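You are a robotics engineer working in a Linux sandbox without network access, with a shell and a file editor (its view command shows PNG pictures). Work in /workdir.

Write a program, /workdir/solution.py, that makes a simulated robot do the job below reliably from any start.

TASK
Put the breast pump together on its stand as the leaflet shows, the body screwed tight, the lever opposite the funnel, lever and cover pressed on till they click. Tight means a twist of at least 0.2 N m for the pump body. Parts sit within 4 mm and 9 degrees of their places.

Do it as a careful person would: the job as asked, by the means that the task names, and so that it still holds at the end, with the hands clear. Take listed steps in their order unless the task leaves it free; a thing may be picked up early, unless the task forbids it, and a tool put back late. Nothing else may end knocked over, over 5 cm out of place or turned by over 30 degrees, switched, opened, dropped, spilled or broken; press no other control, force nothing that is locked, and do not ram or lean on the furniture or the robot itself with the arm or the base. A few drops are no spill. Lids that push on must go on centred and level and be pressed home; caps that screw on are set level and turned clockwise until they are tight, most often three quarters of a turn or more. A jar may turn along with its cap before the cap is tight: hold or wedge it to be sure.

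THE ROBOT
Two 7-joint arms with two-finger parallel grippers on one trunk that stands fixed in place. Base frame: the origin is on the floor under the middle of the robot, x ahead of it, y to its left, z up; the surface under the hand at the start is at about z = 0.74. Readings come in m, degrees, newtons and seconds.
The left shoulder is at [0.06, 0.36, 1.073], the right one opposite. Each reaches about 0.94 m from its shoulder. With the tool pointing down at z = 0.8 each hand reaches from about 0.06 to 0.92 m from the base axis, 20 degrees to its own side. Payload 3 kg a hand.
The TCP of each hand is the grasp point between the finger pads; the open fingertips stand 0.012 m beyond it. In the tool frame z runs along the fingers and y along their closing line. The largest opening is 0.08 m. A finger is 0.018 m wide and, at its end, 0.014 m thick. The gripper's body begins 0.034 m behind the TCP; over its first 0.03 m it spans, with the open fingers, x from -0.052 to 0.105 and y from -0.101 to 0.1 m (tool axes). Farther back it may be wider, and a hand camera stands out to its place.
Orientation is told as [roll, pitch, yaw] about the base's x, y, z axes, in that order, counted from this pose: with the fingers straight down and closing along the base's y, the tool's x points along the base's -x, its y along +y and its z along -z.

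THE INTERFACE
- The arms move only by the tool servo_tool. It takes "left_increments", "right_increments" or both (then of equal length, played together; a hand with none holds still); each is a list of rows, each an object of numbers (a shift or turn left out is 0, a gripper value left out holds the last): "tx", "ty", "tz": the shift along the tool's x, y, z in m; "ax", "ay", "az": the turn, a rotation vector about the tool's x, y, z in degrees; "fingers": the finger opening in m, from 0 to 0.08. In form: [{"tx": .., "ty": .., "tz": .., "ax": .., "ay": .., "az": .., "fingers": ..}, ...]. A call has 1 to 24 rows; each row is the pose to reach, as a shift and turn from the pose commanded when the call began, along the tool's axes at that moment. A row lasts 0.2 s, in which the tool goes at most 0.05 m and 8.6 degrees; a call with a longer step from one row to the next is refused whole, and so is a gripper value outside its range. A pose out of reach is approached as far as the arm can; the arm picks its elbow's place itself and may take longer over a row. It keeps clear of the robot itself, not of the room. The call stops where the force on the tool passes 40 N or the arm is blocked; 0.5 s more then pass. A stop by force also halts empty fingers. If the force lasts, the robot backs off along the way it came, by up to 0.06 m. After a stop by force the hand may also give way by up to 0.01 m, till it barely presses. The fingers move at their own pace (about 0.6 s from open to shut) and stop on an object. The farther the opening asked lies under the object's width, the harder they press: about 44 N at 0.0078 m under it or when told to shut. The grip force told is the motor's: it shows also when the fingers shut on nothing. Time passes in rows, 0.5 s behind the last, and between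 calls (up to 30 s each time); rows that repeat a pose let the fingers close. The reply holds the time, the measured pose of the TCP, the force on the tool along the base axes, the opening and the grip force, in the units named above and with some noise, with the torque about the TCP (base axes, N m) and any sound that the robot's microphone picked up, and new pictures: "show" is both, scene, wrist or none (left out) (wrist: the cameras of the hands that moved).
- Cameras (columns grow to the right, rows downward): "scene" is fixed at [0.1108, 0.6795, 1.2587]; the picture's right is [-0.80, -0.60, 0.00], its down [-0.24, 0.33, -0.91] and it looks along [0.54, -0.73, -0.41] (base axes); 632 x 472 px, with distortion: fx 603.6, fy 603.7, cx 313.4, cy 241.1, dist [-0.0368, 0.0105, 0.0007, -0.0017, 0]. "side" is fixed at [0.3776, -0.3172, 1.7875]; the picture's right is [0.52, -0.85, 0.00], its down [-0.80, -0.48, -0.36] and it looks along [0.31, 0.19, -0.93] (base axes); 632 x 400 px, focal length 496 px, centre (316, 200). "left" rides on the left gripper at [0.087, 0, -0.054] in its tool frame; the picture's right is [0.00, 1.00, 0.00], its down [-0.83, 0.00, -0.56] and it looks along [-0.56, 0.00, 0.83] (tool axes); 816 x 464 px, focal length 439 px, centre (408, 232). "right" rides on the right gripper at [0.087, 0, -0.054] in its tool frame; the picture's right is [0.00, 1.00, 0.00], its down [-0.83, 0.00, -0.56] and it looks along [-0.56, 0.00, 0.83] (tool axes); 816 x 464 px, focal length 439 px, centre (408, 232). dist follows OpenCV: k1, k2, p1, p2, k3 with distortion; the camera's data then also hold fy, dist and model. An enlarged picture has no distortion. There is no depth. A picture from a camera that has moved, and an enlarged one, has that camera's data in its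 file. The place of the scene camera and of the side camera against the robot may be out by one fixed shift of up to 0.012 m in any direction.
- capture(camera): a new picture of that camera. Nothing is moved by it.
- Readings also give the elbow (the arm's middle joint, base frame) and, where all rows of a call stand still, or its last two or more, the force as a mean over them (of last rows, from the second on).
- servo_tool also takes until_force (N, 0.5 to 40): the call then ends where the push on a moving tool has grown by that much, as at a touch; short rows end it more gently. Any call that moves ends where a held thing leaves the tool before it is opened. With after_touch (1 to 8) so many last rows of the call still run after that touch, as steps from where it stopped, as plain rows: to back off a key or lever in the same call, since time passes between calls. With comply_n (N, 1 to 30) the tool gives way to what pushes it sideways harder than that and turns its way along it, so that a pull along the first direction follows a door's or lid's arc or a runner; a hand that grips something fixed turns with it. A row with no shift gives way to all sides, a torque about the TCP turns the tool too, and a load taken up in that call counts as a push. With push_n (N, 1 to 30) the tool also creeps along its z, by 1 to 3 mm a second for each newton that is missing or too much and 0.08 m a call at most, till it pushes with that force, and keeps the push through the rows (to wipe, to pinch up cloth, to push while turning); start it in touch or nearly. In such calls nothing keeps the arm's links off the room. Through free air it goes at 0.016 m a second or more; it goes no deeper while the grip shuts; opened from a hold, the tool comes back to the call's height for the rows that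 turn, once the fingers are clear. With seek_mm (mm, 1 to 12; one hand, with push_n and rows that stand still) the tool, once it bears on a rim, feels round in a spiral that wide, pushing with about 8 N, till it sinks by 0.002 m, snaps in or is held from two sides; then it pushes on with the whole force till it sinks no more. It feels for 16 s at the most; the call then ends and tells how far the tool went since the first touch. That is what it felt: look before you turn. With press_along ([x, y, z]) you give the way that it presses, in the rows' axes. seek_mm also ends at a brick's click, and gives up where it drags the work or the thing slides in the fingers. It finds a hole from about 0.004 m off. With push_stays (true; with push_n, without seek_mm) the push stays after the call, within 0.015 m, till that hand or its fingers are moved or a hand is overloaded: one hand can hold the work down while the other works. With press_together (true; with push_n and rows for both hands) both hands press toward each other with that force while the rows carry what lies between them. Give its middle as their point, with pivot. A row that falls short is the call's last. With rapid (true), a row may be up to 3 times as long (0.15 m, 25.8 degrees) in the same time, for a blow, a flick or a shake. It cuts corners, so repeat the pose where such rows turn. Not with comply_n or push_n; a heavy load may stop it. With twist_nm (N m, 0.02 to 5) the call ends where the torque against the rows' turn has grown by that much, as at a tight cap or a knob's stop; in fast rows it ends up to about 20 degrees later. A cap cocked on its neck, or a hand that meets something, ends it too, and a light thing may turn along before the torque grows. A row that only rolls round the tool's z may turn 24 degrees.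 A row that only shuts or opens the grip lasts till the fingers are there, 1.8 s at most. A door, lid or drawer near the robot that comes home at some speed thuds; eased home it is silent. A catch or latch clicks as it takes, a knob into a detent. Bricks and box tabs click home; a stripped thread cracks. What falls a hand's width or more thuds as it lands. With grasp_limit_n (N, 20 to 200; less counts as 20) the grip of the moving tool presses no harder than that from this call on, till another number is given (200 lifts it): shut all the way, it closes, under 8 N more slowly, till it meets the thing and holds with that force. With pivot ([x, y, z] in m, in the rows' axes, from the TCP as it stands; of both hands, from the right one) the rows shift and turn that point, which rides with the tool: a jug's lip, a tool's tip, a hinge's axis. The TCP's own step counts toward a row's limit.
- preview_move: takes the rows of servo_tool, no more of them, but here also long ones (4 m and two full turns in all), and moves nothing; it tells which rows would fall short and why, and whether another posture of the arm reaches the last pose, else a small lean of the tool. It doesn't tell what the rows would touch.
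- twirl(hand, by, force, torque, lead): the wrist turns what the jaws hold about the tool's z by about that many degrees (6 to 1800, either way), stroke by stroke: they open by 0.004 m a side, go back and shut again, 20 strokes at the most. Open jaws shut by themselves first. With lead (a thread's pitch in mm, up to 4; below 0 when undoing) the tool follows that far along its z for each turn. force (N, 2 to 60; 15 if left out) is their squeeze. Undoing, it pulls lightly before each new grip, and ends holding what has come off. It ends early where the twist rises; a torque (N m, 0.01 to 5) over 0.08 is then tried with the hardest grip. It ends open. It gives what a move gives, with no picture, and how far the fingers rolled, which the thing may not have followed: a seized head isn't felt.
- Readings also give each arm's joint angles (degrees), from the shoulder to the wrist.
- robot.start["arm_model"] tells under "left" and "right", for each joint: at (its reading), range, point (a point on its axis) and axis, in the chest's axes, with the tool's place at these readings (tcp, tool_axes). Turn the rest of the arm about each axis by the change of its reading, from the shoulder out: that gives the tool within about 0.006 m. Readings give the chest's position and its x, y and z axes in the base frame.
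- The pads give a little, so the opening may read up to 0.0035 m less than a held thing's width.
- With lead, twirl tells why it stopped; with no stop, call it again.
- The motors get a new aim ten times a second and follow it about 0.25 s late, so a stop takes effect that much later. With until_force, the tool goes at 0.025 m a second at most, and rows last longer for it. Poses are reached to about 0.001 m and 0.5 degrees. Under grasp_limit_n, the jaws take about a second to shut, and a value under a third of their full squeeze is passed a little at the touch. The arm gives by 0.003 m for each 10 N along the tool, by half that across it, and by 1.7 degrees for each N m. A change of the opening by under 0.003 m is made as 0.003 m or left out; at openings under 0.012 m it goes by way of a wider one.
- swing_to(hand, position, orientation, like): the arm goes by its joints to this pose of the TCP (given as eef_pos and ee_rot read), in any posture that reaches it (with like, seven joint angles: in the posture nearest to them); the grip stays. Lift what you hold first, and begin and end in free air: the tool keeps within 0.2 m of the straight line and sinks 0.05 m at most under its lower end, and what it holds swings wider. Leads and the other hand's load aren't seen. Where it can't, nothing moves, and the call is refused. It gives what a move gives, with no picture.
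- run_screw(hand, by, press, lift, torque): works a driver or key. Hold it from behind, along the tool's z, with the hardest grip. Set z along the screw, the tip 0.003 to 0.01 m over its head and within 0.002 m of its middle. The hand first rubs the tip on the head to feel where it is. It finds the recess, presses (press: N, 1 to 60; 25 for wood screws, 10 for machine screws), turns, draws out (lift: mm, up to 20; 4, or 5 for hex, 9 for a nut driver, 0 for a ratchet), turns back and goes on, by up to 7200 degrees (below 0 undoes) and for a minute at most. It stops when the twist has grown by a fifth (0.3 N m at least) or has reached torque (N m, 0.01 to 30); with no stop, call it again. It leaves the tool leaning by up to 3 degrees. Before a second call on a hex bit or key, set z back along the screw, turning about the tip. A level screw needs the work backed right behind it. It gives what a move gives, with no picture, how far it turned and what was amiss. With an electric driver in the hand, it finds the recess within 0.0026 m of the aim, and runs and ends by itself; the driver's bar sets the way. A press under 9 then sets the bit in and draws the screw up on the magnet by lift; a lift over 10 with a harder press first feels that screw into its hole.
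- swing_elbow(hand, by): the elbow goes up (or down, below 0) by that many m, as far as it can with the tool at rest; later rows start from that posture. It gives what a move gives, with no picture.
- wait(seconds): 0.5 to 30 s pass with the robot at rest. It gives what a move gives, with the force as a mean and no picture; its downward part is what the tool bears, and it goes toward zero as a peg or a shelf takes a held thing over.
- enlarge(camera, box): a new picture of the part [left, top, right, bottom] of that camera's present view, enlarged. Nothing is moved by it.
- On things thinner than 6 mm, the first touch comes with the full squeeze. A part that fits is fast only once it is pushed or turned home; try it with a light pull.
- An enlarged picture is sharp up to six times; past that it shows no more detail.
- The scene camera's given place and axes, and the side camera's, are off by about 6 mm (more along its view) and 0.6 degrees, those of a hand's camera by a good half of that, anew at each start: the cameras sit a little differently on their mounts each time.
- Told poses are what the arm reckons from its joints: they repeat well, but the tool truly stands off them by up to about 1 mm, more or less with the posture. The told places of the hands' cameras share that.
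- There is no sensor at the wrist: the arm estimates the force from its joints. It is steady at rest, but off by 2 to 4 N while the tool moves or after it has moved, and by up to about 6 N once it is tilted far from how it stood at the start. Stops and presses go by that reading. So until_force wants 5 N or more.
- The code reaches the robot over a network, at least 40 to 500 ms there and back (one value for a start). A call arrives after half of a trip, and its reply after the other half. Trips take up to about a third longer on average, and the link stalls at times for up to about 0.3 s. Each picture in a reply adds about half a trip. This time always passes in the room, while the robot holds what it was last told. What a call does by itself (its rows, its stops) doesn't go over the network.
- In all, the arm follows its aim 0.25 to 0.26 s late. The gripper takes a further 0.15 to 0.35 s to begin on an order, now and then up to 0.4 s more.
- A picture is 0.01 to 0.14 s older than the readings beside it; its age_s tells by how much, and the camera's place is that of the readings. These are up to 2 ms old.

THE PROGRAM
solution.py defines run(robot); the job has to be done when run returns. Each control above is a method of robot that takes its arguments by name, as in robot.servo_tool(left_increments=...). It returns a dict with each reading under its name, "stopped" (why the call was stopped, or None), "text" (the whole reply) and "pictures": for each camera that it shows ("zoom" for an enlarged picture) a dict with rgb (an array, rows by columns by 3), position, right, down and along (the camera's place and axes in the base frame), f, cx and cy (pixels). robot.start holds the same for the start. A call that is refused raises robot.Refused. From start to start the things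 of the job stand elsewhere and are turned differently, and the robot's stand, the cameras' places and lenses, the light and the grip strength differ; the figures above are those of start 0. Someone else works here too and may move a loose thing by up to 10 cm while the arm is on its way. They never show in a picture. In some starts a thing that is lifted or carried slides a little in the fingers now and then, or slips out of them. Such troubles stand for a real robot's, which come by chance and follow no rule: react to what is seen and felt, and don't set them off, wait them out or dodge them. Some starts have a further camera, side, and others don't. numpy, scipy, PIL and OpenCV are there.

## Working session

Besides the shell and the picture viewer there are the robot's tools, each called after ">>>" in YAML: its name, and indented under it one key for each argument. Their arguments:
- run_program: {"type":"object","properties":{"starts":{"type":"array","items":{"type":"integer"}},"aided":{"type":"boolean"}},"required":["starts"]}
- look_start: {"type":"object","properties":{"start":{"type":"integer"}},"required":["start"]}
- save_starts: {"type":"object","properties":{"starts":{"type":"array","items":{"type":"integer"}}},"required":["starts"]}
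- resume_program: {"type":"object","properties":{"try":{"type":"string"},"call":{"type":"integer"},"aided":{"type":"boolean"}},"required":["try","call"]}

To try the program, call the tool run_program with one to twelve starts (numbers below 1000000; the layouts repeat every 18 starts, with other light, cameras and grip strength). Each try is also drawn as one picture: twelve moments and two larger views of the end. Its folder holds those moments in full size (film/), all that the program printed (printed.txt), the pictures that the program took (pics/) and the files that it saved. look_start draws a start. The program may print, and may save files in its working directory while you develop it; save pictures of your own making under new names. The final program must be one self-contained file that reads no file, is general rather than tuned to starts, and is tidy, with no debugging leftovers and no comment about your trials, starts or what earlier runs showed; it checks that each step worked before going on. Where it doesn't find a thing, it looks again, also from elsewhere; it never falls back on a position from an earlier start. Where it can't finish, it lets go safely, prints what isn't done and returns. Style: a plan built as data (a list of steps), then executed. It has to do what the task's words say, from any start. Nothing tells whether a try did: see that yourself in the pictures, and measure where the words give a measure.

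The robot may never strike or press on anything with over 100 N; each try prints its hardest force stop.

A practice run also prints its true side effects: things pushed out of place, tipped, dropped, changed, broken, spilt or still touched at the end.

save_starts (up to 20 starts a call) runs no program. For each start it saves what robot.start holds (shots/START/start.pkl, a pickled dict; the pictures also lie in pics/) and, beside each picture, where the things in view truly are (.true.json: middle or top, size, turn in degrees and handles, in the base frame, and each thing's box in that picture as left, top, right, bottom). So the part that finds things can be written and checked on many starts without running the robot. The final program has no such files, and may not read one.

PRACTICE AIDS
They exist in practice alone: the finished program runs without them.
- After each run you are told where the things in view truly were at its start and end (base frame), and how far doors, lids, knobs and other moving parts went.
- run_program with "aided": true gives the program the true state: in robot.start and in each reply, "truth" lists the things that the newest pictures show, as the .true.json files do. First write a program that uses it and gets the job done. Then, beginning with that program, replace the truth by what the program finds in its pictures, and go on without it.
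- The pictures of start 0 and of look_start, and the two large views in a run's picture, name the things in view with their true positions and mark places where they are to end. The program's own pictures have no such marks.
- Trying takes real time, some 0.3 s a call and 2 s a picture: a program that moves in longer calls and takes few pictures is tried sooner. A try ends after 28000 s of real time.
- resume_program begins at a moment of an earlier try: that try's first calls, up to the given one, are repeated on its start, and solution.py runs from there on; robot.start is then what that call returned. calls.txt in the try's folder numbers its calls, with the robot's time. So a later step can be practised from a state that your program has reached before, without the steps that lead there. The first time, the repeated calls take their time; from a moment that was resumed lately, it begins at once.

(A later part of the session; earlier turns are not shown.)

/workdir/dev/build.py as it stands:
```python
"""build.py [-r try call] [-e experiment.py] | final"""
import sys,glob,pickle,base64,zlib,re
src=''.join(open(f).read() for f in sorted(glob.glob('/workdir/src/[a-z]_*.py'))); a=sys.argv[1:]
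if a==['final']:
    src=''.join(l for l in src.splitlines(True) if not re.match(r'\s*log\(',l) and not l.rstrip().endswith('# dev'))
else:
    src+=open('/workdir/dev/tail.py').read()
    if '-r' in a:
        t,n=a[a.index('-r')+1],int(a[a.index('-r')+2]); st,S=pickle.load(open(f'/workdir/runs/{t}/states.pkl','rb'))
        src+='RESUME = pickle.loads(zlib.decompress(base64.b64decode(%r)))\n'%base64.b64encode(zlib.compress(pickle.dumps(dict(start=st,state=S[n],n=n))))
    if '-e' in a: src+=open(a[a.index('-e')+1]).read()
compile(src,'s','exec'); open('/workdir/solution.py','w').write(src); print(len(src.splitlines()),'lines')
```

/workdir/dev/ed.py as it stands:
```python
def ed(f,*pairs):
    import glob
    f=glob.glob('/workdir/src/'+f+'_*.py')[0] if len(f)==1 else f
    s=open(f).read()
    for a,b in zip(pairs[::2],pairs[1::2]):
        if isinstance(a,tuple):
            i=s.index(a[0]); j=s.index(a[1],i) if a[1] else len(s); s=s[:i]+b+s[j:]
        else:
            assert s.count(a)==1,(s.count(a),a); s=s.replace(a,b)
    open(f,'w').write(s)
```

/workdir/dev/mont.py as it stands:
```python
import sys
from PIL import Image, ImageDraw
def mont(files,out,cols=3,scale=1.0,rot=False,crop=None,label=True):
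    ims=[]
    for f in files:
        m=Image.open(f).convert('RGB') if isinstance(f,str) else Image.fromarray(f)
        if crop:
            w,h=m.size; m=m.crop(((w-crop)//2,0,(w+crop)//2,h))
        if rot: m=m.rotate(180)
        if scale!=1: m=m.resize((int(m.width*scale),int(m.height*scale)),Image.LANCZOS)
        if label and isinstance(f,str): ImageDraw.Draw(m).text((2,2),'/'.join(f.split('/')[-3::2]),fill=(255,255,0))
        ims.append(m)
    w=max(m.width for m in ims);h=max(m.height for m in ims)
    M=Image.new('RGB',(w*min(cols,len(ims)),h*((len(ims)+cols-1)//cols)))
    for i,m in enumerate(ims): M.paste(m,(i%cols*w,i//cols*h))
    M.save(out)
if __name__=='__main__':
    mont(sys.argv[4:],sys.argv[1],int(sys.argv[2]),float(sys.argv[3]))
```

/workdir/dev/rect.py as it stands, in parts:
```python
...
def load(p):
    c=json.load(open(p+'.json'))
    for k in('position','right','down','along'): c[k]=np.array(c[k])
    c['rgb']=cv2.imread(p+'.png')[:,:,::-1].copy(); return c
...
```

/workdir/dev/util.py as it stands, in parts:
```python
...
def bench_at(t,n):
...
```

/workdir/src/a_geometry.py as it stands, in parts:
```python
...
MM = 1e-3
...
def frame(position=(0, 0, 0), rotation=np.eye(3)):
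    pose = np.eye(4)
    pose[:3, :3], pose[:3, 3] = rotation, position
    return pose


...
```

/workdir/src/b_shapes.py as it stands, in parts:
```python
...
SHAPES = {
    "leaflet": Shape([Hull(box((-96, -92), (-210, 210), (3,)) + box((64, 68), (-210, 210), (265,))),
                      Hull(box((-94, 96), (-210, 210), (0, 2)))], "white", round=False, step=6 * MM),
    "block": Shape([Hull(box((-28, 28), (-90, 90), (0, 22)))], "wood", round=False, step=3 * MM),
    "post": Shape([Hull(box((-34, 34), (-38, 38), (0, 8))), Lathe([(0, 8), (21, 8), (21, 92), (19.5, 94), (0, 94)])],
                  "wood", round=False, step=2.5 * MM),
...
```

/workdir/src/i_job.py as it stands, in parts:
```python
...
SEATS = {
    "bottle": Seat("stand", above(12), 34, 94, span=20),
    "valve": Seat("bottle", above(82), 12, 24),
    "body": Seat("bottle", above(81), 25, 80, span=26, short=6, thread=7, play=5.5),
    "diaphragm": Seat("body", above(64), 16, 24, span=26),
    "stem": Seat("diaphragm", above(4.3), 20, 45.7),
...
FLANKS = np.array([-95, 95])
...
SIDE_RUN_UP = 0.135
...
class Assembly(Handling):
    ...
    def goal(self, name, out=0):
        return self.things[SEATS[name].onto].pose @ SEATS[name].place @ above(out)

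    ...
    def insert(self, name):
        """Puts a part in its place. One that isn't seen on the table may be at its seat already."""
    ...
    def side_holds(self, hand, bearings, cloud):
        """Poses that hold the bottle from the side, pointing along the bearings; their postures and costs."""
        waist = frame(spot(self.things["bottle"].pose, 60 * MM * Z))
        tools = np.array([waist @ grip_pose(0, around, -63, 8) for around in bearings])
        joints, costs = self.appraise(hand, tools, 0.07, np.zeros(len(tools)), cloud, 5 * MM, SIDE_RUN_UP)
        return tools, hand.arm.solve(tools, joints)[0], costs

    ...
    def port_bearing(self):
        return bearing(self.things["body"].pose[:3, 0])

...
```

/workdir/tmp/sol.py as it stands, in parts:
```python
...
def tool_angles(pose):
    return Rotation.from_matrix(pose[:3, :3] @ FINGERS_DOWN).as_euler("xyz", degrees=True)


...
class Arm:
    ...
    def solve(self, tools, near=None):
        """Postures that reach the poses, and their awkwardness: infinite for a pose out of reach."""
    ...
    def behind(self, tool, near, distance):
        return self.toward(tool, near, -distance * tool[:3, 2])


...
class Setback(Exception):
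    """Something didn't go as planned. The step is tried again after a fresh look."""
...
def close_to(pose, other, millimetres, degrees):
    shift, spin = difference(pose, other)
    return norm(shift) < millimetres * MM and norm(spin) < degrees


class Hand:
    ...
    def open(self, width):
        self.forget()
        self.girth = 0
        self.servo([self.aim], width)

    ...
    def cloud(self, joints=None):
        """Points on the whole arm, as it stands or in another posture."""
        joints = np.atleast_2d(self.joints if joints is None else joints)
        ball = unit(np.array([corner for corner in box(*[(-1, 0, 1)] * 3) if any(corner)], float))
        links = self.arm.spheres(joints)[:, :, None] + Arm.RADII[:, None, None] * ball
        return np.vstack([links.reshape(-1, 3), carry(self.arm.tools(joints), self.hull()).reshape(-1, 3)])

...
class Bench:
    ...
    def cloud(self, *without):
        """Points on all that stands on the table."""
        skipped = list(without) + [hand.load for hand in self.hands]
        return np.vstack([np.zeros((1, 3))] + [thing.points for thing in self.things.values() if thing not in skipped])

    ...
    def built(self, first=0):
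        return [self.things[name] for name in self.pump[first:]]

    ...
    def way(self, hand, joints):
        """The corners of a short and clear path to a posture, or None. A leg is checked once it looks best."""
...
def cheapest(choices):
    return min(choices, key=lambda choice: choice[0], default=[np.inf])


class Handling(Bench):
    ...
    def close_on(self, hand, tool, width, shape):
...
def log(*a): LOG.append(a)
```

```bash
cd /workdir && cat dev/st.py | head -20; python3 - <<'E'
import sys; sys.path.insert(0,'dev')
from util import *
st,S=pickle.load(open('runs/052_start140/states.pkl','rb'))
print(st['arm_model']['right']['range'])
for n in list(range(536,556))+list(range(575,600,2)):
    h=S[n]['hands'][1]; print(n,h['joints'],h['tool'][:3,3],tool_angles(h['tool']))
j=bench_at('052_start138',604)
for h in j.hands: print(h.name,h.joints,h.tool[:3,3],h.busy)
E
sed -n '537,553p' runs/052_start140/calls.txt | tr '\n' ';'
```

```text
from util import *
t,a,b=sys.argv[1],int(sys.argv[2]),int(sys.argv[3])
st,S=pickle.load(open(f'runs/{t}/states.pkl','rb'))
for n in range(a,b+1):
    if n not in S: continue
    print(n,end=' ')
    for h in S[n]['hands']:
        print('|',(h['tool'][:3,3]*1000).round(1),tool_angles(h['tool']).round(1),'aim',((h['aim']-h['tool'])[:3,3]*1000).round(1),'w %.1f'%(h['width']*1000),h['load'],end=' ')
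    print()
[[-164.0, 164.0], [-99.0, 99.0], [-164.0, 164.0], [6.0, 174.0], [-164.0, 164.0], [-33.0, 179.0], [-209.0, 119.0]]
536 [   4.1   -4.3   -5.   126.5   23.7   60.4 -103.1] [ 0.57 -0.31  1.06] [  0.1 -20.8  89.8]
537 [   4.    -4.3   -5.   126.5   23.7   60.4 -103.1] [ 0.57 -0.31  1.06] [  0.1 -20.8  89.8]
538 [   4.    -4.3   -5.   126.5   23.7   60.4 -103.1] [ 0.57 -0.31  1.06] [  0.1 -20.8  89.8]
539 [  21.6   -6.2   13.7  144.5  -34.8   60.  -163.3] [ 0.43 -0.19  0.96] [  30.6  -14.6 -142.9]
540 [  56.6   -7.3    6.7  158.6  -82.1   60.8 -208.9] [ 0.35 -0.09  0.94] [  7.2 -61.5 -26.5]
541 [  56.5   -7.3    6.9  158.6  -82.    60.8 -208.8] [ 0.35 -0.09  0.94] [  7.3 -61.5 -26.7]
542 [  56.4   -7.3    6.9  158.6  -82.    60.8 -208.8] [ 0.35 -0.09  0.94] [  7.3 -61.5 -26.8]
543 [  56.4   -7.3    6.9  158.6  -82.    60.8 -208.8] [ 0.35 -0.09  0.94] [  7.3 -61.5 -26.8]
544 [  56.4   -7.3    6.9  158.6  -82.    60.8 -208.8] [ 0.35 -0.09  0.94] [  7.3 -61.5 -26.8]
545 [  56.5   -7.3    6.9  158.6  -82.    60.8 -208.8] [ 0.35 -0.09  0.94] [  7.3 -61.5 -26.8]
546 [  56.4   -7.3    6.9  158.6  -82.    60.8 -208.8] [ 0.35 -0.09  0.94] [  7.4 -61.5 -26.8]
547 [  56.4   -7.3    6.9  158.6  -82.    60.8 -208.8] [ 0.35 -0.09  0.94] [  7.3 -61.5 -26.7]
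548 [  56.4   -7.3    6.9  158.6  -82.    60.8 -208.8] [ 0.35 -0.09  0.94] [  7.3 -61.5 -26.8]
549 [  46.7    9.1   -1.1  149.8 -107.2   54.5 -202.6] [ 0.45 -0.12  0.88] [  0.2 -63.1 -15.4]
550 [  46.7    9.1   -1.1  149.8 -107.3   54.5 -202.5] [ 0.45 -0.12  0.88] [  0.2 -63.1 -15.4]
551 [  40.8   21.7   -5.5  138.6 -118.7   50.3 -198.1] [ 0.54 -0.14  0.83] [  0.3 -63.1 -15.4]
552 [  38.6   27.1   -6.8  133.1 -122.2   48.4 -196.8] [ 0.57 -0.15  0.82] [  0.2 -63.1 -15.3]
553 [  38.5   27.1   -6.8  133.  -122.2   48.3 -196.8] [ 0.57 -0.15  0.82] [  0.3 -63.  -15.4]
554 [  38.5   27.1   -6.8  133.  -122.3   48.4 -196.8] [ 0.57 -0.15  0.82] [  0.3 -63.  -15.4]
555 [  38.5   27.1   -6.8  133.  -122.3   48.4 -196.8] [ 0.57 -0.15  0.82] [  0.3 -63.  -15.4]
575 [  8.4 -17.   -4.3 134.   22.   58.1 -81.6] [ 0.53 -0.28  1.11] [  0.3 -20.9  74.8]
577 [  8.4 -17.   -4.3 134.   22.   58.1 -81.6] [ 0.53 -0.28  1.11] [  0.3 -20.9  74.8]
579 [  8.4 -17.   -4.3 134.   22.   58.1 -81.6] [ 0.53 -0.28  1.11] [  0.3 -20.9  74.8]
581 [  8.4 -17.   -4.3 134.   22.   58.1 -81.6] [ 0.53 -0.28  1.11] [  0.3 -20.9  74.8]
583 [  8.4 -17.   -4.3 134.   22.   58.1 -81.6] [ 0.53 -0.28  1.11] [  0.4 -20.9  74.8]
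585 [  8.4 -17.   -4.4 134.   22.   58.1 -81.6] [ 0.53 -0.28  1.11] [  0.3 -20.9  74.8]
587 [  30.1    7.6   13.9  152.3 -113.5   54.5 -201.6] [ 0.45 -0.13  0.88] [  0.4 -62.9 -12. ]
589 [  25.4   21.     8.5  140.5 -125.3   53.  -199. ] [ 0.53 -0.14  0.83] [  0.3 -62.9 -12. ]
591 [  23.9   26.3    6.7  134.8 -128.9   51.8 -198.5] [ 0.57 -0.15  0.82] [  0.4 -62.9 -11.9]
593 [  23.9   26.3    6.7  134.8 -128.9   51.8 -198.5] [ 0.57 -0.15  0.82] [  0.4 -62.9 -12. ]
595 [  23.9   26.3    6.7  134.8 -128.9   51.8 -198.5] [ 0.57 -0.15  0.82] [  0.4 -62.9 -12. ]
597 [  24.    26.3    6.7  134.9 -128.9   51.9 -198.5] [ 0.57 -0.15  0.82] [  0.2 -63.  -11.7]
599 [  24.    26.4    6.6  134.9 -129.    51.9 -198.5] [ 0.57 -0.15  0.82] [  0.3 -63.  -11.8]
left [ 26.   24.2   6.7 101.9  39.   78.2  27.6] [ 0.49 -0.05  0.98] False
right [-10.9 -38.3  -2.  145.6  -1.1  72.6 -12.1] [ 0.4  -0.44  1.13] False
537 821.0 s servo_tool;538 824.9 s servo_tool;539 825.6 s servo_tool;540 826.4 s servo_tool;541 827.2 s servo_tool;542 828.0 s servo_tool;543 829.1 s servo_tool;544 830.1 s servo_tool;545 831.4 s servo_tool;546 832.2 s servo_tool;547 833.7 s servo_tool;548 834.7 s servo_tool;549 836.1 s servo_tool;550 838.2 s servo_tool;551 840.4 s servo_tool;552 841.4 s servo_tool;553 841.5 s enlarge;
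```

>>> run_program:
  starts: [146,147,148,150,151,152,154,155,156,157,158,159]

```text
start 146: the program ran to its end; ended at 1150 s after 610 calls; force stops 0; side effects: none; picture: runs/053_start146/film.png
truly, at the start (base frame, m): pump stand middle [0.492, 0.101, 0.763], turned 111.0 degrees; collecting bottle middle [0.644, 0.15, 0.787], turned 149.0 degrees; pump valve middle [0.729, 0.253, 0.752], turned -13.0 degrees; pump diaphragm middle [0.499, -0.082, 0.752], turned 104.0 degrees; pump stem middle [0.584, -0.123, 0.763], turned -49.0 degrees; pump funnel middle [0.42, 0.238, 0.769], turned 3.0 degrees; funnel cushion middle [0.71, 0.364, 0.762], turned 21.0 degrees; pump body middle [0.504, 0.385, 0.76], turned -93.0 degrees; pump lever middle [0.729, -0.026, 0.761], turned 77.0 degrees; funnel cover middle [0.774, 0.116, 0.752], turned 98.0 degrees; funnel block middle [0.61, 0.325, 0.751], turned -90.0 degrees; lever post middle [0.69, -0.22, 0.787], turned -90.0 degrees
truly, at the end (base frame, m): pump stand middle [0.493, 0.102, 0.763], turned 111.0 degrees; collecting bottle middle [0.493, 0.101, 0.799], turned 117.0 degrees; pump valve middle [0.493, 0.102, 0.846], turned -73.0 degrees; pump diaphragm middle [0.493, 0.101, 0.909], turned 100.0 degrees; pump stem middle [0.493, 0.101, 0.924], turned -42.0 degrees; pump funnel middle [0.538, 0.144, 0.909], turned 11.0 degrees; funnel cushion middle [0.542, 0.148, 0.913], turned 10.0 degrees; pump body middle [0.506, 0.114, 0.873], turned -136.0 degrees; pump lever middle [0.478, 0.087, 0.878], turned -137.0 degrees; funnel cover middle [0.558, 0.163, 0.932], turned 92.0 degrees; funnel block middle [0.61, 0.325, 0.751], turned -90.0 degrees
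Setback: the body has slipped out of the fingers
The pump is put together.

start 147: the program ran to its end; ended at 818 s after 577 calls; force stops 0; side effects: none; picture: runs/053_start147/film.png
truly, at the start (base frame, m): pump stand middle [0.714, 0.13, 0.763], turned 4.0 degrees; collecting bottle middle [0.75, -0.027, 0.787], turned 36.0 degrees; pump valve middle [0.548, 0.036, 0.752], turned 42.0 degrees; pump diaphragm middle [0.845, 0.08, 0.752], turned -118.0 degrees; pump stem middle [0.832, -0.061, 0.763], turned 165.0 degrees; pump funnel middle [0.581, 0.276, 0.769], turned 79.0 degrees; funnel cushion middle [0.555, 0.159, 0.762], turned -86.0 degrees; pump body middle [0.784, 0.285, 0.76], turned 146.0 degrees; pump lever middle [0.759, -0.154, 0.761], turned 80.0 degrees; funnel cover middle [0.815, 0.457, 0.752], turned -52.0 degrees; lever post middle [0.747, -0.243, 0.787], turned -85.0 degrees; funnel block middle [0.66, 0.325, 0.751], turned -90.0 degrees
truly, at the end (base frame, m): pump stand middle [0.53, -0.128, 0.763], turned -26.0 degrees; collecting bottle middle [0.53, -0.128, 0.799], turned -159.0 degrees; pump valve middle [0.53, -0.128, 0.846], turned 171.0 degrees; pump diaphragm middle [0.529, -0.128, 0.909], turned 178.0 degrees; pump stem middle [0.53, -0.128, 0.924], turned -130.0 degrees; pump funnel middle [0.468, -0.133, 0.909], turned -35.0 degrees; funnel cushion middle [0.462, -0.133, 0.913], turned 145.0 degrees; pump body middle [0.512, -0.13, 0.873], turned 4.0 degrees; pump lever middle [0.551, -0.127, 0.878], turned 4.0 degrees; funnel cover middle [0.44, -0.135, 0.931], turned 177.0 degrees
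The pump is put together.

start 148: the program ran to its end; ended at 1045 s after 673 calls; force stops 0; side effects: none; picture: runs/053_start148/film.png
truly, at the start (base frame, m): pump stand middle [0.7, 0.1, 0.763], turned -90.0 degrees; collecting bottle middle [0.804, -0.067, 0.787], turned -112.0 degrees; pump valve middle [0.598, 0.014, 0.752], turned -170.0 degrees; pump diaphragm middle [0.693, -0.046, 0.752], turned -139.0 degrees; pump stem middle [0.521, -0.101, 0.763], turned -27.0 degrees; pump funnel middle [0.512, 0.175, 0.769], turned 134.0 degrees; funnel cushion middle [0.825, 0.099, 0.762], turned 129.0 degrees; pump body middle [0.812, 0.292, 0.76], turned -10.0 degrees; pump lever middle [0.49, -0.001, 0.761], turned -116.0 degrees; funnel cover middle [0.811, 0.413, 0.752], turned 79.0 degrees; lever post middle [0.74, -0.22, 0.787], turned -90.0 degrees; funnel block middle [0.66, 0.325, 0.751], turned -90.0 degrees
truly, at the end (base frame, m): pump stand middle [0.612, 0.121, 0.763], turned -113.0 degrees; collecting bottle middle [0.611, 0.122, 0.799], turned 138.0 degrees; pump valve middle [0.612, 0.122, 0.846], turned 43.0 degrees; pump diaphragm middle [0.611, 0.122, 0.909], turned -106.0 degrees; pump stem middle [0.611, 0.122, 0.924], turned 8.0 degrees; pump funnel middle [0.552, 0.101, 0.909], turned 64.0 degrees; funnel cushion middle [0.547, 0.099, 0.913], turned -36.0 degrees; pump body middle [0.594, 0.116, 0.873], turned 20.0 degrees; pump lever middle [0.631, 0.129, 0.878], turned 19.0 degrees; funnel cover middle [0.526, 0.092, 0.931], turned -56.0 degrees
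Setback: the right hand didn't get hold of a part
Setback: the lever has slipped out of the fingers
The pump is put together.

start 150: the program ran to its end; ended at 1153 s after 676 calls; force stops 0; side effects: none; picture: runs/053_start150/film.png
truly, at the start (base frame, m): pump stand middle [0.729, 0.176, 0.763], turned 59.0 degrees; collecting bottle middle [0.546, 0.053, 0.787], turned -53.0 degrees; pump valve middle [0.552, 0.175, 0.752], turned 171.0 degrees; pump diaphragm middle [0.666, 0.055, 0.752], turned 10.0 degrees; pump stem middle [0.771, 0.004, 0.763], turned -156.0 degrees; pump funnel middle [0.654, 0.538, 0.769], turned 141.0 degrees; funnel cushion middle [0.547, 0.243, 0.762], turned -174.0 degrees; pump body middle [0.71, 0.32, 0.78], turned -76.0 degrees; pump lever middle [0.723, -0.179, 0.76], turned 54.0 degrees; funnel cover middle [0.711, 0.433, 0.752], turned -4.0 degrees; funnel block middle [0.61, 0.375, 0.751], turned -90.0 degrees; lever post middle [0.67, -0.233, 0.787], turned -63.0 degrees
truly, at the end (base frame, m): pump stand middle [0.499, -0.12, 0.763], turned -1.0 degrees; collecting bottle middle [0.5, -0.12, 0.799], turned -122.0 degrees; pump valve middle [0.499, -0.12, 0.846], turned 92.0 degrees; pump diaphragm middle [0.5, -0.119, 0.909], turned -17.0 degrees; pump stem middle [0.5, -0.12, 0.924], turned 156.0 degrees; pump funnel middle [0.438, -0.124, 0.909], turned 27.0 degrees; funnel cushion middle [0.432, -0.125, 0.913], turned 103.0 degrees; pump body middle [0.482, -0.121, 0.873], turned 4.0 degrees; pump lever middle [0.52, -0.118, 0.878], turned 4.0 degrees; funnel cover middle [0.41, -0.126, 0.932], turned -115.0 degrees; funnel block middle [0.61, 0.375, 0.751], turned -90.0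 degrees
Setback: the valve has slipped out of the fingers
Setback: the body has slipped out of the fingers
The pump is put together.

start 151: the program ran to its end; ended at 1014 s after 573 calls; force stops 0; side effects: none; picture: runs/053_start151/film.png
truly, at the start (base frame, m): pump stand middle [0.59, 0.153, 0.763], turned 79.0 degrees; collecting bottle middle [0.454, 0.072, 0.787], turned 113.0 degrees; pump valve middle [0.376, 0.002, 0.752], turned 85.0 degrees; pump diaphragm middle [0.81, 0.036, 0.752], turned 97.0 degrees; pump stem middle [0.549, 0.026, 0.763], turned 58.0 degrees; pump funnel middle [0.58, 0.532, 0.769], turned 71.0 degrees; funnel cushion middle [0.762, 0.284, 0.762], turned -63.0 degrees; pump body middle [0.775, 0.191, 0.76], turned -99.0 degrees; pump lever middle [0.805, -0.165, 0.761], turned 109.0 degrees; funnel cover middle [0.704, 0.427, 0.752], turned 28.0 degrees; lever post middle [0.69, -0.17, 0.787], turned -90.0 degrees; funnel block middle [0.61, 0.375, 0.751], turned -90.0 degrees
truly, at the end (base frame, m): pump stand middle [0.499, -0.13, 0.763], turned 71.0 degrees; collecting bottle middle [0.499, -0.13, 0.799], turned -137.0 degrees; pump valve middle [0.499, -0.129, 0.846], turned -139.0 degrees; pump diaphragm middle [0.499, -0.129, 0.909], turned 37.0 degrees; pump stem middle [0.499, -0.13, 0.924], turned 31.0 degrees; pump funnel middle [0.437, -0.139, 0.909], turned -70.0 degrees; funnel cushion middle [0.432, -0.14, 0.913], turned 166.0 degrees; pump body middle [0.481, -0.132, 0.873], turned 9.0 degrees; pump lever middle [0.519, -0.126, 0.878], turned 10.0 degrees; funnel cover middle [0.41, -0.143, 0.932], turned -88.0 degrees; funnel block middle [0.61, 0.375, 0.751],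 turned -90.0 degrees
The pump is put together.

start 152: the program ran to its end; ended at 907 s after 553 calls; force stops 0; side effects: none; picture: runs/053_start152/film.png
truly, at the start (base frame, m): pump stand middle [0.485, 0.046, 0.763], turned -122.0 degrees; collecting bottle middle [0.752, 0.029, 0.787], turned 60.0 degrees; pump valve middle [0.599, -0.154, 0.752], turned 116.0 degrees; pump diaphragm middle [0.659, -0.064, 0.752], turned 172.0 degrees; pump stem middle [0.798, -0.094, 0.763], turned 21.0 degrees; pump funnel middle [0.465, 0.242, 0.769], turned -68.0 degrees; funnel cushion middle [0.768, 0.406, 0.762], turned -160.0 degrees; pump body middle [0.741, 0.282, 0.76], turned 96.0 degrees; pump lever middle [0.754, -0.304, 0.761], turned 155.0 degrees; funnel cover middle [0.644, 0.135, 0.752], turned 179.0 degrees; funnel block middle [0.61, 0.325, 0.751], turned -90.0 degrees; lever post middle [0.69, -0.22, 0.787], turned -90.0 degrees; leaflet middle [0.951, 0.092, 0.873], turned -91.0 degrees
truly, at the end (base frame, m): pump stand middle [0.486, 0.046, 0.763], turned -122.0 degrees; collecting bottle middle [0.486, 0.047, 0.799], turned 62.0 degrees; pump valve middle [0.486, 0.047, 0.846], turned 113.0 degrees; pump diaphragm middle [0.487, 0.048, 0.909], turned -157.0 degrees; pump stem middle [0.487, 0.048, 0.924], turned 54.0 degrees; pump funnel middle [0.523, 0.098, 0.909], turned -36.0 degrees; funnel cushion middle [0.527, 0.103, 0.912], turned -169.0 degrees; pump body middle [0.497, 0.062, 0.873], turned -126.0 degrees; pump lever middle [0.474, 0.031, 0.878], turned -126.0 degrees; funnel cover middle [0.54, 0.121, 0.931], turned -92.0 degrees; funnel block middle [0.61, 0.325, 0.751], turned -90.0 degrees
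The pump is put together.

start 154: the program ran to its end; ended at 1102 s after 728 calls; force stops 0; side effects: none; picture: runs/053_start154/film.png
truly, at the start (base frame, m): pump stand middle [0.601, 0.091, 0.763], turned -91.0 degrees; collecting bottle middle [0.5, -0.166, 0.787], turned -172.0 degrees; pump valve middle [0.516, -0.043, 0.752], turned 58.0 degrees; pump diaphragm middle [0.615, -0.066, 0.752], turned -117.0 degrees; pump stem middle [0.638, -0.225, 0.763], turned 29.0 degrees; pump funnel middle [0.751, 0.355, 0.769], turned 90.0 degrees; funnel cushion middle [0.762, 0.271, 0.762], turned -154.0 degrees; pump body middle [0.764, 0.087, 0.76], turned -154.0 degrees; pump lever middle [0.721, -0.213, 0.76], turned -167.0 degrees; funnel cover middle [0.417, 0.173, 0.752], turned 3.0 degrees; lever post middle [0.747, -0.283, 0.787], turned -61.0 degrees; funnel block middle [0.61, 0.275, 0.751], turned -90.0 degrees
truly, at the end (base frame, m): pump stand middle [0.588, 0.069, 0.763], turned -91.0 degrees; collecting bottle middle [0.588, 0.069, 0.799], turned -171.0 degrees; pump valve middle [0.587, 0.069, 0.846], turned 41.0 degrees; pump diaphragm middle [0.587, 0.068, 0.909], turned -122.0 degrees; pump stem middle [0.587, 0.069, 0.924], turned 85.0 degrees; pump funnel middle [0.636, 0.109, 0.909], turned -5.0 degrees; funnel cushion middle [0.641, 0.112, 0.912], turned 81.0 degrees; pump body middle [0.602, 0.081, 0.873], turned -141.0 degrees; pump lever middle [0.572, 0.056, 0.878], turned -141.0 degrees; funnel cover middle [0.658, 0.126, 0.931], turned -86.0 degrees
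Setback: the funnel has slipped out of the fingers
Setback: the funnel has slipped out of the fingers
The pump is put together.

start 155: the program ran to its end; ended at 994 s after 628 calls; force stops 0; side effects: none; picture: runs/053_start155/film.png
truly, at the start (base frame, m): pump stand middle [0.738, 0.095, 0.763], turned 86.0 degrees; collecting bottle middle [0.733, -0.019, 0.787], turned 59.0 degrees; pump valve middle [0.571, 0.258, 0.752], turned -47.0 degrees; pump diaphragm middle [0.465, -0.04, 0.752], turned -20.0 degrees; pump stem middle [0.664, -0.253, 0.763], turned -74.0 degrees; pump funnel middle [0.751, 0.252, 0.769], turned -34.0 degrees; funnel cushion middle [0.565, -0.048, 0.762], turned 46.0 degrees; pump body middle [0.899, 0.395, 0.76], turned 115.0 degrees; pump lever middle [0.853, -0.254, 0.761], turned -42.0 degrees; funnel cover middle [0.707, 0.496, 0.752], turned 141.0 degrees; funnel block middle [0.66, 0.325, 0.751], turned -90.0 degrees; lever post middle [0.74, -0.22, 0.787], turned -90.0 degrees
truly, at the end (base frame, m): pump stand middle [0.521, 0.11, 0.763], turned 63.0 degrees; collecting bottle middle [0.52, 0.109, 0.799], turned 61.0 degrees; pump valve middle [0.52, 0.109, 0.846], turned -96.0 degrees; pump diaphragm middle [0.52, 0.109, 0.909], turned 23.0 degrees; pump stem middle [0.52, 0.109, 0.924], turned -80.0 degrees; pump funnel middle [0.569, 0.148, 0.909], turned -3.0 degrees; funnel cushion middle [0.574, 0.152, 0.913], turned 116.0 degrees; pump body middle [0.535, 0.12, 0.873], turned -142.0 degrees; pump lever middle [0.504, 0.096, 0.878], turned -142.0 degrees; funnel cover middle [0.591, 0.166, 0.931], turned 128.0 degrees
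Setback: the valve has slipped out of the fingers
The pump is put together.

start 156: the program ran to its end; ended at 986 s after 587 calls; force stops 0; side effects: none; picture: runs/053_start156/film.png
truly, at the start (base frame, m): pump stand middle [0.681, 0.137, 0.763], turned 168.0 degrees; collecting bottle middle [0.686, -0.019, 0.787], turned -150.0 degrees; pump valve middle [0.697, 0.303, 0.752], turned -52.0 degrees; pump diaphragm middle [0.53, -0.052, 0.752], turned 70.0 degrees; pump stem middle [0.607, -0.216, 0.763], turned 88.0 degrees; pump funnel middle [0.442, 0.347, 0.769], turned -131.0 degrees; funnel cushion middle [0.769, 0.279, 0.762], turned 113.0 degrees; pump body middle [0.488, 0.041, 0.76], turned 9.0 degrees; pump lever middle [0.845, -0.143, 0.761], turned 178.0 degrees; funnel cover middle [0.621, 0.496, 0.752], turned 61.0 degrees; lever post middle [0.69, -0.22, 0.787], turned -90.0 degrees; funnel block middle [0.61, 0.325, 0.751], turned -90.0 degrees
truly, at the end (base frame, m): pump stand middle [0.61, 0.119, 0.763], turned 167.0 degrees; collecting bottle middle [0.611, 0.12, 0.799], turned -125.0 degrees; pump valve middle [0.611, 0.12, 0.846], turned -61.0 degrees; pump diaphragm middle [0.611, 0.12, 0.909], turned 77.0 degrees; pump stem middle [0.61, 0.119, 0.924], turned 63.0 degrees; pump funnel middle [0.554, 0.093, 0.909], turned 115.0 degrees; funnel cushion middle [0.548, 0.09, 0.912], turned -22.0 degrees; pump body middle [0.594, 0.112, 0.873], turned 25.0 degrees; pump lever middle [0.629, 0.128, 0.878], turned 25.0 degrees; funnel cover middle [0.528, 0.081, 0.931], turned -56.0 degrees; funnel block middle [0.61, 0.325, 0.751], turned -90.0 degrees
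Setback: the stand isn't where it was
The pump is put together.

start 157: the program ran to its end; ended at 1156 s after 719 calls; force stops 0; side effects: none; picture: runs/053_start157/film.png
truly, at the start (base frame, m): pump stand middle [0.673, 0.063, 0.763], turned -180.0 degrees; collecting bottle middle [0.544, -0.076, 0.787], turned 177.0 degrees; pump valve middle [0.636, 0.248, 0.752], turned 60.0 degrees; pump diaphragm middle [0.585, 0.181, 0.752], turned -89.0 degrees; pump stem middle [0.525, 0.081, 0.763], turned 100.0 degrees; pump funnel middle [0.816, 0.578, 0.769], turned 112.0 degrees; funnel cushion middle [0.439, 0.194, 0.762], turned 48.0 degrees; pump body middle [0.748, 0.272, 0.76], turned -11.0 degrees; pump lever middle [0.713, -0.171, 0.76], turned 4.0 degrees; funnel cover middle [0.76, 0.474, 0.752], turned -120.0 degrees; lever post middle [0.69, -0.07, 0.787], turned -90.0 degrees; funnel block middle [0.61, 0.475, 0.751], turned -90.0 degrees
truly, at the end (base frame, m): pump stand middle [0.377, 0.0, 0.763], turned 158.0 degrees; collecting bottle middle [0.378, 0.0, 0.799], turned 159.0 degrees; pump valve middle [0.377, 0.001, 0.846], turned -45.0 degrees; pump diaphragm middle [0.377, 0.0, 0.909], turned -123.0 degrees; pump stem middle [0.377, 0.0, 0.924], turned 107.0 degrees; pump funnel middle [0.44, 0.006, 0.909], turned 80.0 degrees; funnel cushion middle [0.445, 0.006, 0.913], turned 16.0 degrees; pump body middle [0.396, 0.002, 0.873], turned -175.0 degrees; pump lever middle [0.357, -0.002, 0.878], turned -173.0 degrees; funnel cover middle [0.467, 0.008, 0.932], turned -154.0 degrees; funnel block middle [0.61, 0.475, 0.751], turned -90.0 degrees
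Setback: no clear way for the right arm
Setback: no clear way for the right arm
Setback: no clear way for the right arm
Setback: no clear way for the right arm
Setback: no clear way for the right arm
The pump is put together.

start 158: the program ran to its end; ended at 951 s after 593 calls; force stops 0; side effects: none; picture: runs/053_start158/film.png
truly, at the start (base frame, m): pump stand middle [0.748, -0.083, 0.763], turned 104.0 degrees; collecting bottle middle [0.58, -0.013, 0.787], turned -83.0 degrees; pump valve middle [0.792, 0.046, 0.752], turned -7.0 degrees; pump diaphragm middle [0.453, 0.004, 0.752], turned 3.0 degrees; pump stem middle [0.452, -0.138, 0.763], turned -9.0 degrees; pump funnel middle [0.455, 0.38, 0.769], turned 1.0 degrees; funnel cushion middle [0.412, 0.132, 0.762], turned -56.0 degrees; pump body middle [0.617, 0.114, 0.76], turned 30.0 degrees; pump lever middle [0.881, -0.258, 0.761], turned 166.0 degrees; funnel cover middle [0.758, 0.294, 0.752], turned -48.0 degrees; funnel block middle [0.61, 0.275, 0.751], turned -90.0 degrees; lever post middle [0.69, -0.27, 0.787], turned -90.0 degrees
truly, at the end (base frame, m): pump stand middle [0.575, -0.152, 0.763], turned 96.0 degrees; collecting bottle middle [0.574, -0.152, 0.799], turned 149.0 degrees; pump valve middle [0.574, -0.151, 0.846], turned -171.0 degrees; pump diaphragm middle [0.574, -0.152, 0.909], turned -15.0 degrees; pump stem middle [0.574, -0.152, 0.924], turned -32.0 degrees; pump funnel middle [0.583, -0.09, 0.909], turned 9.0 degrees; funnel cushion middle [0.584, -0.084, 0.913], turned 1.0 degrees; pump body middle [0.577, -0.134, 0.873], turned -98.0 degrees; pump lever middle [0.572, -0.172, 0.878], turned -97.0 degrees; funnel cover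 middle [0.587, -0.062, 0.931], turned -27.0 degrees
The pump is put together.

start 159: the program ran to its end; ended at 1096 s after 608 calls; force stops 0; side effects: none; picture: runs/053_start159/film.png
truly, at the start (base frame, m): pump stand middle [0.687, -0.054, 0.763], turned -152.0 degrees; collecting bottle middle [0.5, -0.26, 0.787], turned 24.0 degrees; pump valve middle [0.506, -0.08, 0.752], turned 74.0 degrees; pump diaphragm middle [0.462, -0.014, 0.752], turned 25.0 degrees; pump stem middle [0.692, -0.179, 0.763], turned -75.0 degrees; pump funnel middle [0.488, 0.1, 0.769], turned 149.0 degrees; funnel cushion middle [0.71, 0.205, 0.762], turned -59.0 degrees; pump body middle [0.737, 0.095, 0.76], turned 101.0 degrees; pump lever middle [0.827, -0.339, 0.761], turned 137.0 degrees; funnel cover middle [0.773, 0.335, 0.752], turned -59.0 degrees; lever post middle [0.69, -0.32, 0.787], turned -90.0 degrees; funnel block middle [0.61, 0.225, 0.751], turned -90.0 degrees
truly, at the end (base frame, m): pump stand middle [0.652, -0.04, 0.763], turned -145.0 degrees; collecting bottle middle [0.652, -0.04, 0.799], turned -177.0 degrees; pump valve middle [0.652, -0.04, 0.846], turned -110.0 degrees; pump diaphragm middle [0.652, -0.04, 0.909], turned -21.0 degrees; pump stem middle [0.653, -0.04, 0.924], turned -82.0 degrees; pump funnel middle [0.594, -0.064, 0.909], turned 130.0 degrees; funnel cushion middle [0.588, -0.066, 0.913], turned -163.0 degrees; pump body middle [0.635, -0.047, 0.873], turned 23.0 degrees; pump lever middle [0.671, -0.032, 0.878], turned 22.0 degrees; funnel cover middle [0.568, -0.074, 0.931], turned -164.0 degrees
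The pump is put together.
```

```bash
cd /workdir && grep -n "face \|brace\|SETBACK\|STEP\|aside\|fetch" runs/053_start157/log.txt | tail -48 | cut -c1-130
```

```text
6:#40 44s STEP set_out stand 0
8:#40 44s fetch stand left 0.589 0.064 [-0 0 38.5] [0 -0 -1] (0.425 0.424)
14:#61 100s STEP insert bottle 0
15:#61 100s fetch bottle left 0.532 0.037 [0 0 92] [-0 -0 -1] (0.359 0.355)
35:#95 138s STEP insert valve 0
36:#95 138s fetch valve left 0.591 0.016 [-0 0 27] [0 -0 -1] (0.388 0.386)
56:#127 171s STEP insert body 0
57:#127 171s fetch body left 7.15 0.0468 [-0 -6.8 6.7] [0 0.97 0.26] (0.291 0.288)
81:#172 236s STEP screw body 0
103:#253 393s brace right 111 6 2.77 [33.5]
115:#299 474s brace right 117 12 3.37 [26.2]
121:#317 499s STEP face body 0
122:#317 499s face 5.78 left 365 147
127:#330 536s STEP insert diaphragm 0
128:#330 536s fetch diaphragm left 0.566 0.043 [-0 0 29] [0 -0 -1] (0.313 0.309)
147:#362 577s STEP insert stem 0
148:#362 577s fetch stem right 0.591 0.012 [-0 -0 37.5] [0 0 -1] (0.261 0.258)
168:#397 629s STEP insert lever 0
169:#397 629s fetch lever right 9.57 0.0228 [19.3 -21.5 11.4] [-0.5 0.87 -0] (0.884 0.885)
194:#448 707s STEP insert funnel 0
195:#448 707s fetch funnel left 1.15 0.0558 [-0 0 65] [0 -0 -1] (0.368 inf)
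199:#460 728s brace right 97.9 0 2.93 [42.9]
216:#485 760s STEP insert cushion 0
217:#485 760s fetch cushion left 1.9 0.0488 [-0 0 49.5] [0 -0 -1] (1.08 inf)
221:#499 786s brace right -98.4 -6 3.34 [59.9]
222:#499 786s SETBACK no clear way for the right arm
223:#505 796s STEP insert cushion 1
224:#507 798s brace right -98.4 -6 3.34 [59.9]
225:#507 798s SETBACK no clear way for the right arm
226:#513 808s aside 0.542 [0.6 0.11 0.74]
234:#558 868s STEP insert cushion 2
235:#558 868s fetch cushion left 1.39 0.0488 [0 0 49.5] [-0 -0 -1] (1.08 inf)
239:#570 908s brace right -98.4 -6 3.34 [60.8]
240:#570 908s SETBACK no clear way for the right arm
241:#576 918s STEP insert cushion 3
242:#578 920s brace right -98.4 -6 3.34 [60.8]
243:#578 920s SETBACK no clear way for the right arm
244:#584 931s aside 0.5 [0.6 0.11 0.74]
253:#630 991s STEP insert cushion 4
254:#630 991s fetch cushion left 1.37 0.0488 [-0 0 49.5] [0 -0 -1] (1.08 inf)
258:#642 1032s brace right -98.4 -6 3.34 [61.3]
259:#642 1032s SETBACK no clear way for the right arm
260:#648 1042s STEP insert cushion 5
261:#650 1044s brace right 97.6 0 3.05 [38.4]
280:#676 1085s STEP insert cover 0
281:#676 1085s fetch cover left 0.704 0.018 [-0 0 22.5] [0 -0 -1] (0.524 inf)
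285:#688 1105s brace right 97.9 0 2.9 [46.3]
303:#715 1145s STEP straighten cover 0
```

```bash
cd /workdir && cat > dev/t45.py <<'E'
from util import *
for t,n,name in (('053_start157',499,'cushion'),('053_start157',570,'cushion'),('053_start157',650,'cushion'),('052_start138',604,'funnel')):
    j=bench_at(t,n); w=j.fitter; h=w.other; seat=SEATS[name]; axis=j.goal(name)[:3,2]
    line=np.array([frame((out-seat.depth-50)*MM*axis)@w.tool for out in (seat.depth+18,0,seat.depth+50)])
    post=w.arm.solve(line,w.joints)[0]
    b,a=np.array([(around+aside,aside) for around in j.port_bearing()+FLANKS for aside in range(-18,19,6)]).T
    tools,joints,costs=j.side_holds(h,b,j.cloud(*j.built()))
    gaps=h.arm.gaps(joints,w.cloud(post))
    print(t,n,w.joints.round())
    for k in np.flatnonzero(np.isfinite(costs)):
        t0=time.time(); way=j.way(h,h.arm.behind(tools[k],joints[k],SIDE_RUN_UP)[1])
        print('  ',round(b[k]),costs[k].round(2),(gaps[k]*1000).round(),(costs[k]+(a[k]/15)**2+6*np.exp(-gaps[k]/.012)).round(2),None if way is None else len(way),'%.1fs'%(time.time()-t0))
E
python3 dev/t45.py; grep -h " brace " runs/05[0-3]_start*/log.txt | awk '{gsub(/[\[\]]/,"",$8); print int($8/10)*10}' | sort -n | uniq -c | tr '\n' ';'
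```

```text
053_start157 499 [ 22.  43.   8.  70.  21. 111. -35.]
   -110 2.79 27.0 4.87 None 3.3s
   -104 2.94 44.0 3.74 None 2.9s
   -98 3.14 60.0 3.34 None 3.4s
   -92 3.38 71.0 3.4 None 3.5s
   -86 3.65 74.0 3.82 None 3.5s
   80 3.99 55.0 5.49 1 0.1s
   86 3.51 46.0 4.29 1 0.1s
   92 3.12 36.0 3.57 1 0.1s
   98 2.78 28.0 3.39 1 0.1s
   104 2.5 20.0 3.82 1 0.1s
   110 2.27 12.0 5.07 1 0.1s
   116 2.07 5.0 7.58 1 0.1s
053_start157 570 [ 22.  43.   8.  69.  21. 112. -27.]
   -110 2.79 27.0 4.89 None 3.4s
   -104 2.94 45.0 3.73 None 2.9s
   -98 3.14 61.0 3.34 None 3.5s
   -92 3.38 71.0 3.4 None 3.6s
   -86 3.65 74.0 3.82 None 3.5s
   80 4.02 48.0 5.56 2 0.2s
   86 3.53 38.0 4.44 1 0.1s
   92 3.14 27.0 3.92 1 0.1s
   98 2.8 18.0 4.2 1 0.1s
   104 2.52 9.0 5.63 1 0.1s
   110 2.28 1.0 8.68 1 0.1s
   116 2.09 -8.0 14.76 1 0.1s
053_start157 650 [ 23.  43.   7.  70.  21. 111. -42.]
   -110 2.79 27.0 4.84 None 3.2s
   -104 2.94 45.0 3.72 None 2.8s
   -98 3.15 62.0 3.34 None 3.3s
   -92 3.39 69.0 3.41 None 3.3s
   -86 3.65 72.0 3.83 None 3.3s
   80 4.01 64.0 5.48 2 0.2s
   86 3.53 54.0 4.24 2 0.2s
   92 3.14 46.0 3.43 1 0.1s
   98 2.8 38.0 3.06 1 0.1s
   104 2.52 30.0 3.16 1 0.1s
   110 2.28 22.0 3.87 1 0.1s
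   116 2.09 13.0 5.48 1 0.1s
052_start138 604 [ 26.  24.   7. 102.  39.  78.  28.]
   -79 3.09 47.0 4.65 None 5.3s
   -73 3.18 60.0 3.87 None 5.8s
   -67 3.26 72.0 3.44 None 6.0s
   -61 3.32 80.0 3.33 None 6.4s
   -55 3.37 87.0 3.54 None 6.3s
   -49 3.42 94.0 4.06 None 6.9s
   -43 3.47 101.0 4.91 3 3.8s
   111 2.06 30.0 3.99 1 0.1s
   117 1.9 19.0 3.78 1 0.1s
   123 1.77 8.0 4.99 1 0.1s
   129 2.52 -2.0 9.69 1 0.1s
   135 2.45 -12.0 18.33 1 0.1s
   141 2.39 -24.0 47.68 1 0.1s
   147 2.35 -37.0 131.85 1 0.1s
      2 0;     18 10;     67 20;     69 30;     27 40;     29 50;     22 60;     13 70;      3 80;      7 90;
```

```bash
cd /workdir && cp -r src tmp/src_053 && cat > tmp/e.py <<'E'
import sys; sys.path.insert(0,'dev')
from ed import ed
ed('g','''    def travel(self, hand, goal, joints=None, opening=None):
''','''    def first_clear(self, hand, postures, costs):
        """The index of the cheapest posture to which there is a clear way, or None."""
        good = [k for k in np.argsort(costs)[:10] if costs[k] < costs.min() + 5]
        return next((k for k in good if self.way(hand, postures[k]) is not None), None)

    def travel(self, hand, goal, joints=None, opening=None):
''','''        best = np.argmin(costs)
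        log("watch", hand.name, costs[best], tools[best][:3, 3], tool_angles(tools[best]))
        if np.isfinite(costs[best]) and not close_to(hand.tool, tools[best], 25, 4):
            self.travel(hand, tools[best], joints[best], 0.08)
        return bool(np.isfinite(costs[best]))
''','''        best = self.first_clear(hand, joints, costs)
        log("watch", hand.name, costs.min(), best is not None and (costs[best], tools[best][:3, 3], tool_angles(tools[best])))
        if best is not None and not close_to(hand.tool, tools[best], 25, 4):
            self.travel(hand, tools[best], joints[best], 0.08)
        return best is not None
''')
ed('i','''        cost, tool, joints = cheapest(zip(costs, tools, joints))
        log("brace", hand.name, bearings[np.argmin(costs)], asides[np.argmin(costs)], cost, hand.arm.gaps(joints[None], hand.other.cloud(worker_joints)) * 1000)
        if not np.isfinite(cost):
            raise Setback("there is no room to hold the bottle")
        hand.other.busy = True
        self.travel(hand, *hand.arm.behind(tool, joints, SIDE_RUN_UP), 0.07)
        self.close_on(hand, tool, 0.053, SHAPES["bottle"])
''','''        starts, postures = zip(*(hand.arm.behind(tool, near, SIDE_RUN_UP) for tool, near in zip(tools, joints)))
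        best = self.first_clear(hand, postures, costs)
        if best is None:
            raise Setback("there is no room to hold the bottle")
        log("brace", hand.name, bearings[best], asides[best], costs[best], hand.arm.gaps(joints[[best]], hand.other.cloud(worker_joints)) * 1000, costs.min())
        hand.other.busy = True
        self.travel(hand, starts[best], postures[best], 0.07)
        self.close_on(hand, tools[best], 0.053, SHAPES["bottle"])
''')
E
python3 tmp/e.py; (python3 dev/dry.py '[0,5,12,14]' > tmp/d0.txt 2>&1 & python3 dev/dry.py '[1,9,13,16]' > tmp/d1.txt 2>&1; wait; cat tmp/d0.txt tmp/d1.txt); python3 dev/build.py
```

```text
0 ok [0.44 -0.04] sta:l1 bot:l0 val:r2 bod:r5 m screw:r0@90 face:l6@440 dia:r1 ste:r0 lev:r9 m fun:l1 cus:l2 cov:l2 63s
5 ok [0.41 -0.01] sta:l1 bot:r0 val:l1 bod:r6 m screw:r0@150 face:l6@55 dia:l1 ste:l0 lev:r10 m fun:l1 cus:l1 cov:l1 61s
12 ok [0.62 0.09] sta:l0 bot:l0 val:l0 bod:r7 m screw:r0@105 face:l6@200 dia:l0 ste:r1 lev:r10 m fun:l2 cus:l2 cov:l1 52s
14 ok [0.58 -0.15] sta:r1 bot:r0 val:l2 bod:r6 m screw:l0@240 face:l6@440 dia:r0 ste:l1 lev:r11 m fun:l1 cus:l2 cov:l1 59s
1 ok [0.45 -0.12] sta:l0 bot:l0 val:l1 bod:r8 m screw:r0@90 face:l5@425 dia:l0 ste:l0 lev:r9 m fun:l1 cus:l2 cov:l1 66s
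9 ok [0.45 -0.02] sta:r1 bot:r2 val:l0 bod:l12 m screw:r0@150 face:l5@40 dia:l0 ste:r1 lev:l9 m fun:l0 cus:l1 cov:l1 61s
13 ok [0.39 0] sta:l1 bot:l1 val:l1 bod:l6 m screw:r0@105 face:l6@55 dia:l1 ste:r1 lev:r9 m fun:l1 cus:l2 cov:l1 55s
16 ok [0.39 0.03] sta:r1 bot:r0 val:r1 bod:l8 m screw:r0@105 face:l5@55 dia:r1 ste:r0 lev:r9 m fun:l1 cus:l1 cov:l2 70s
2284 lines
```

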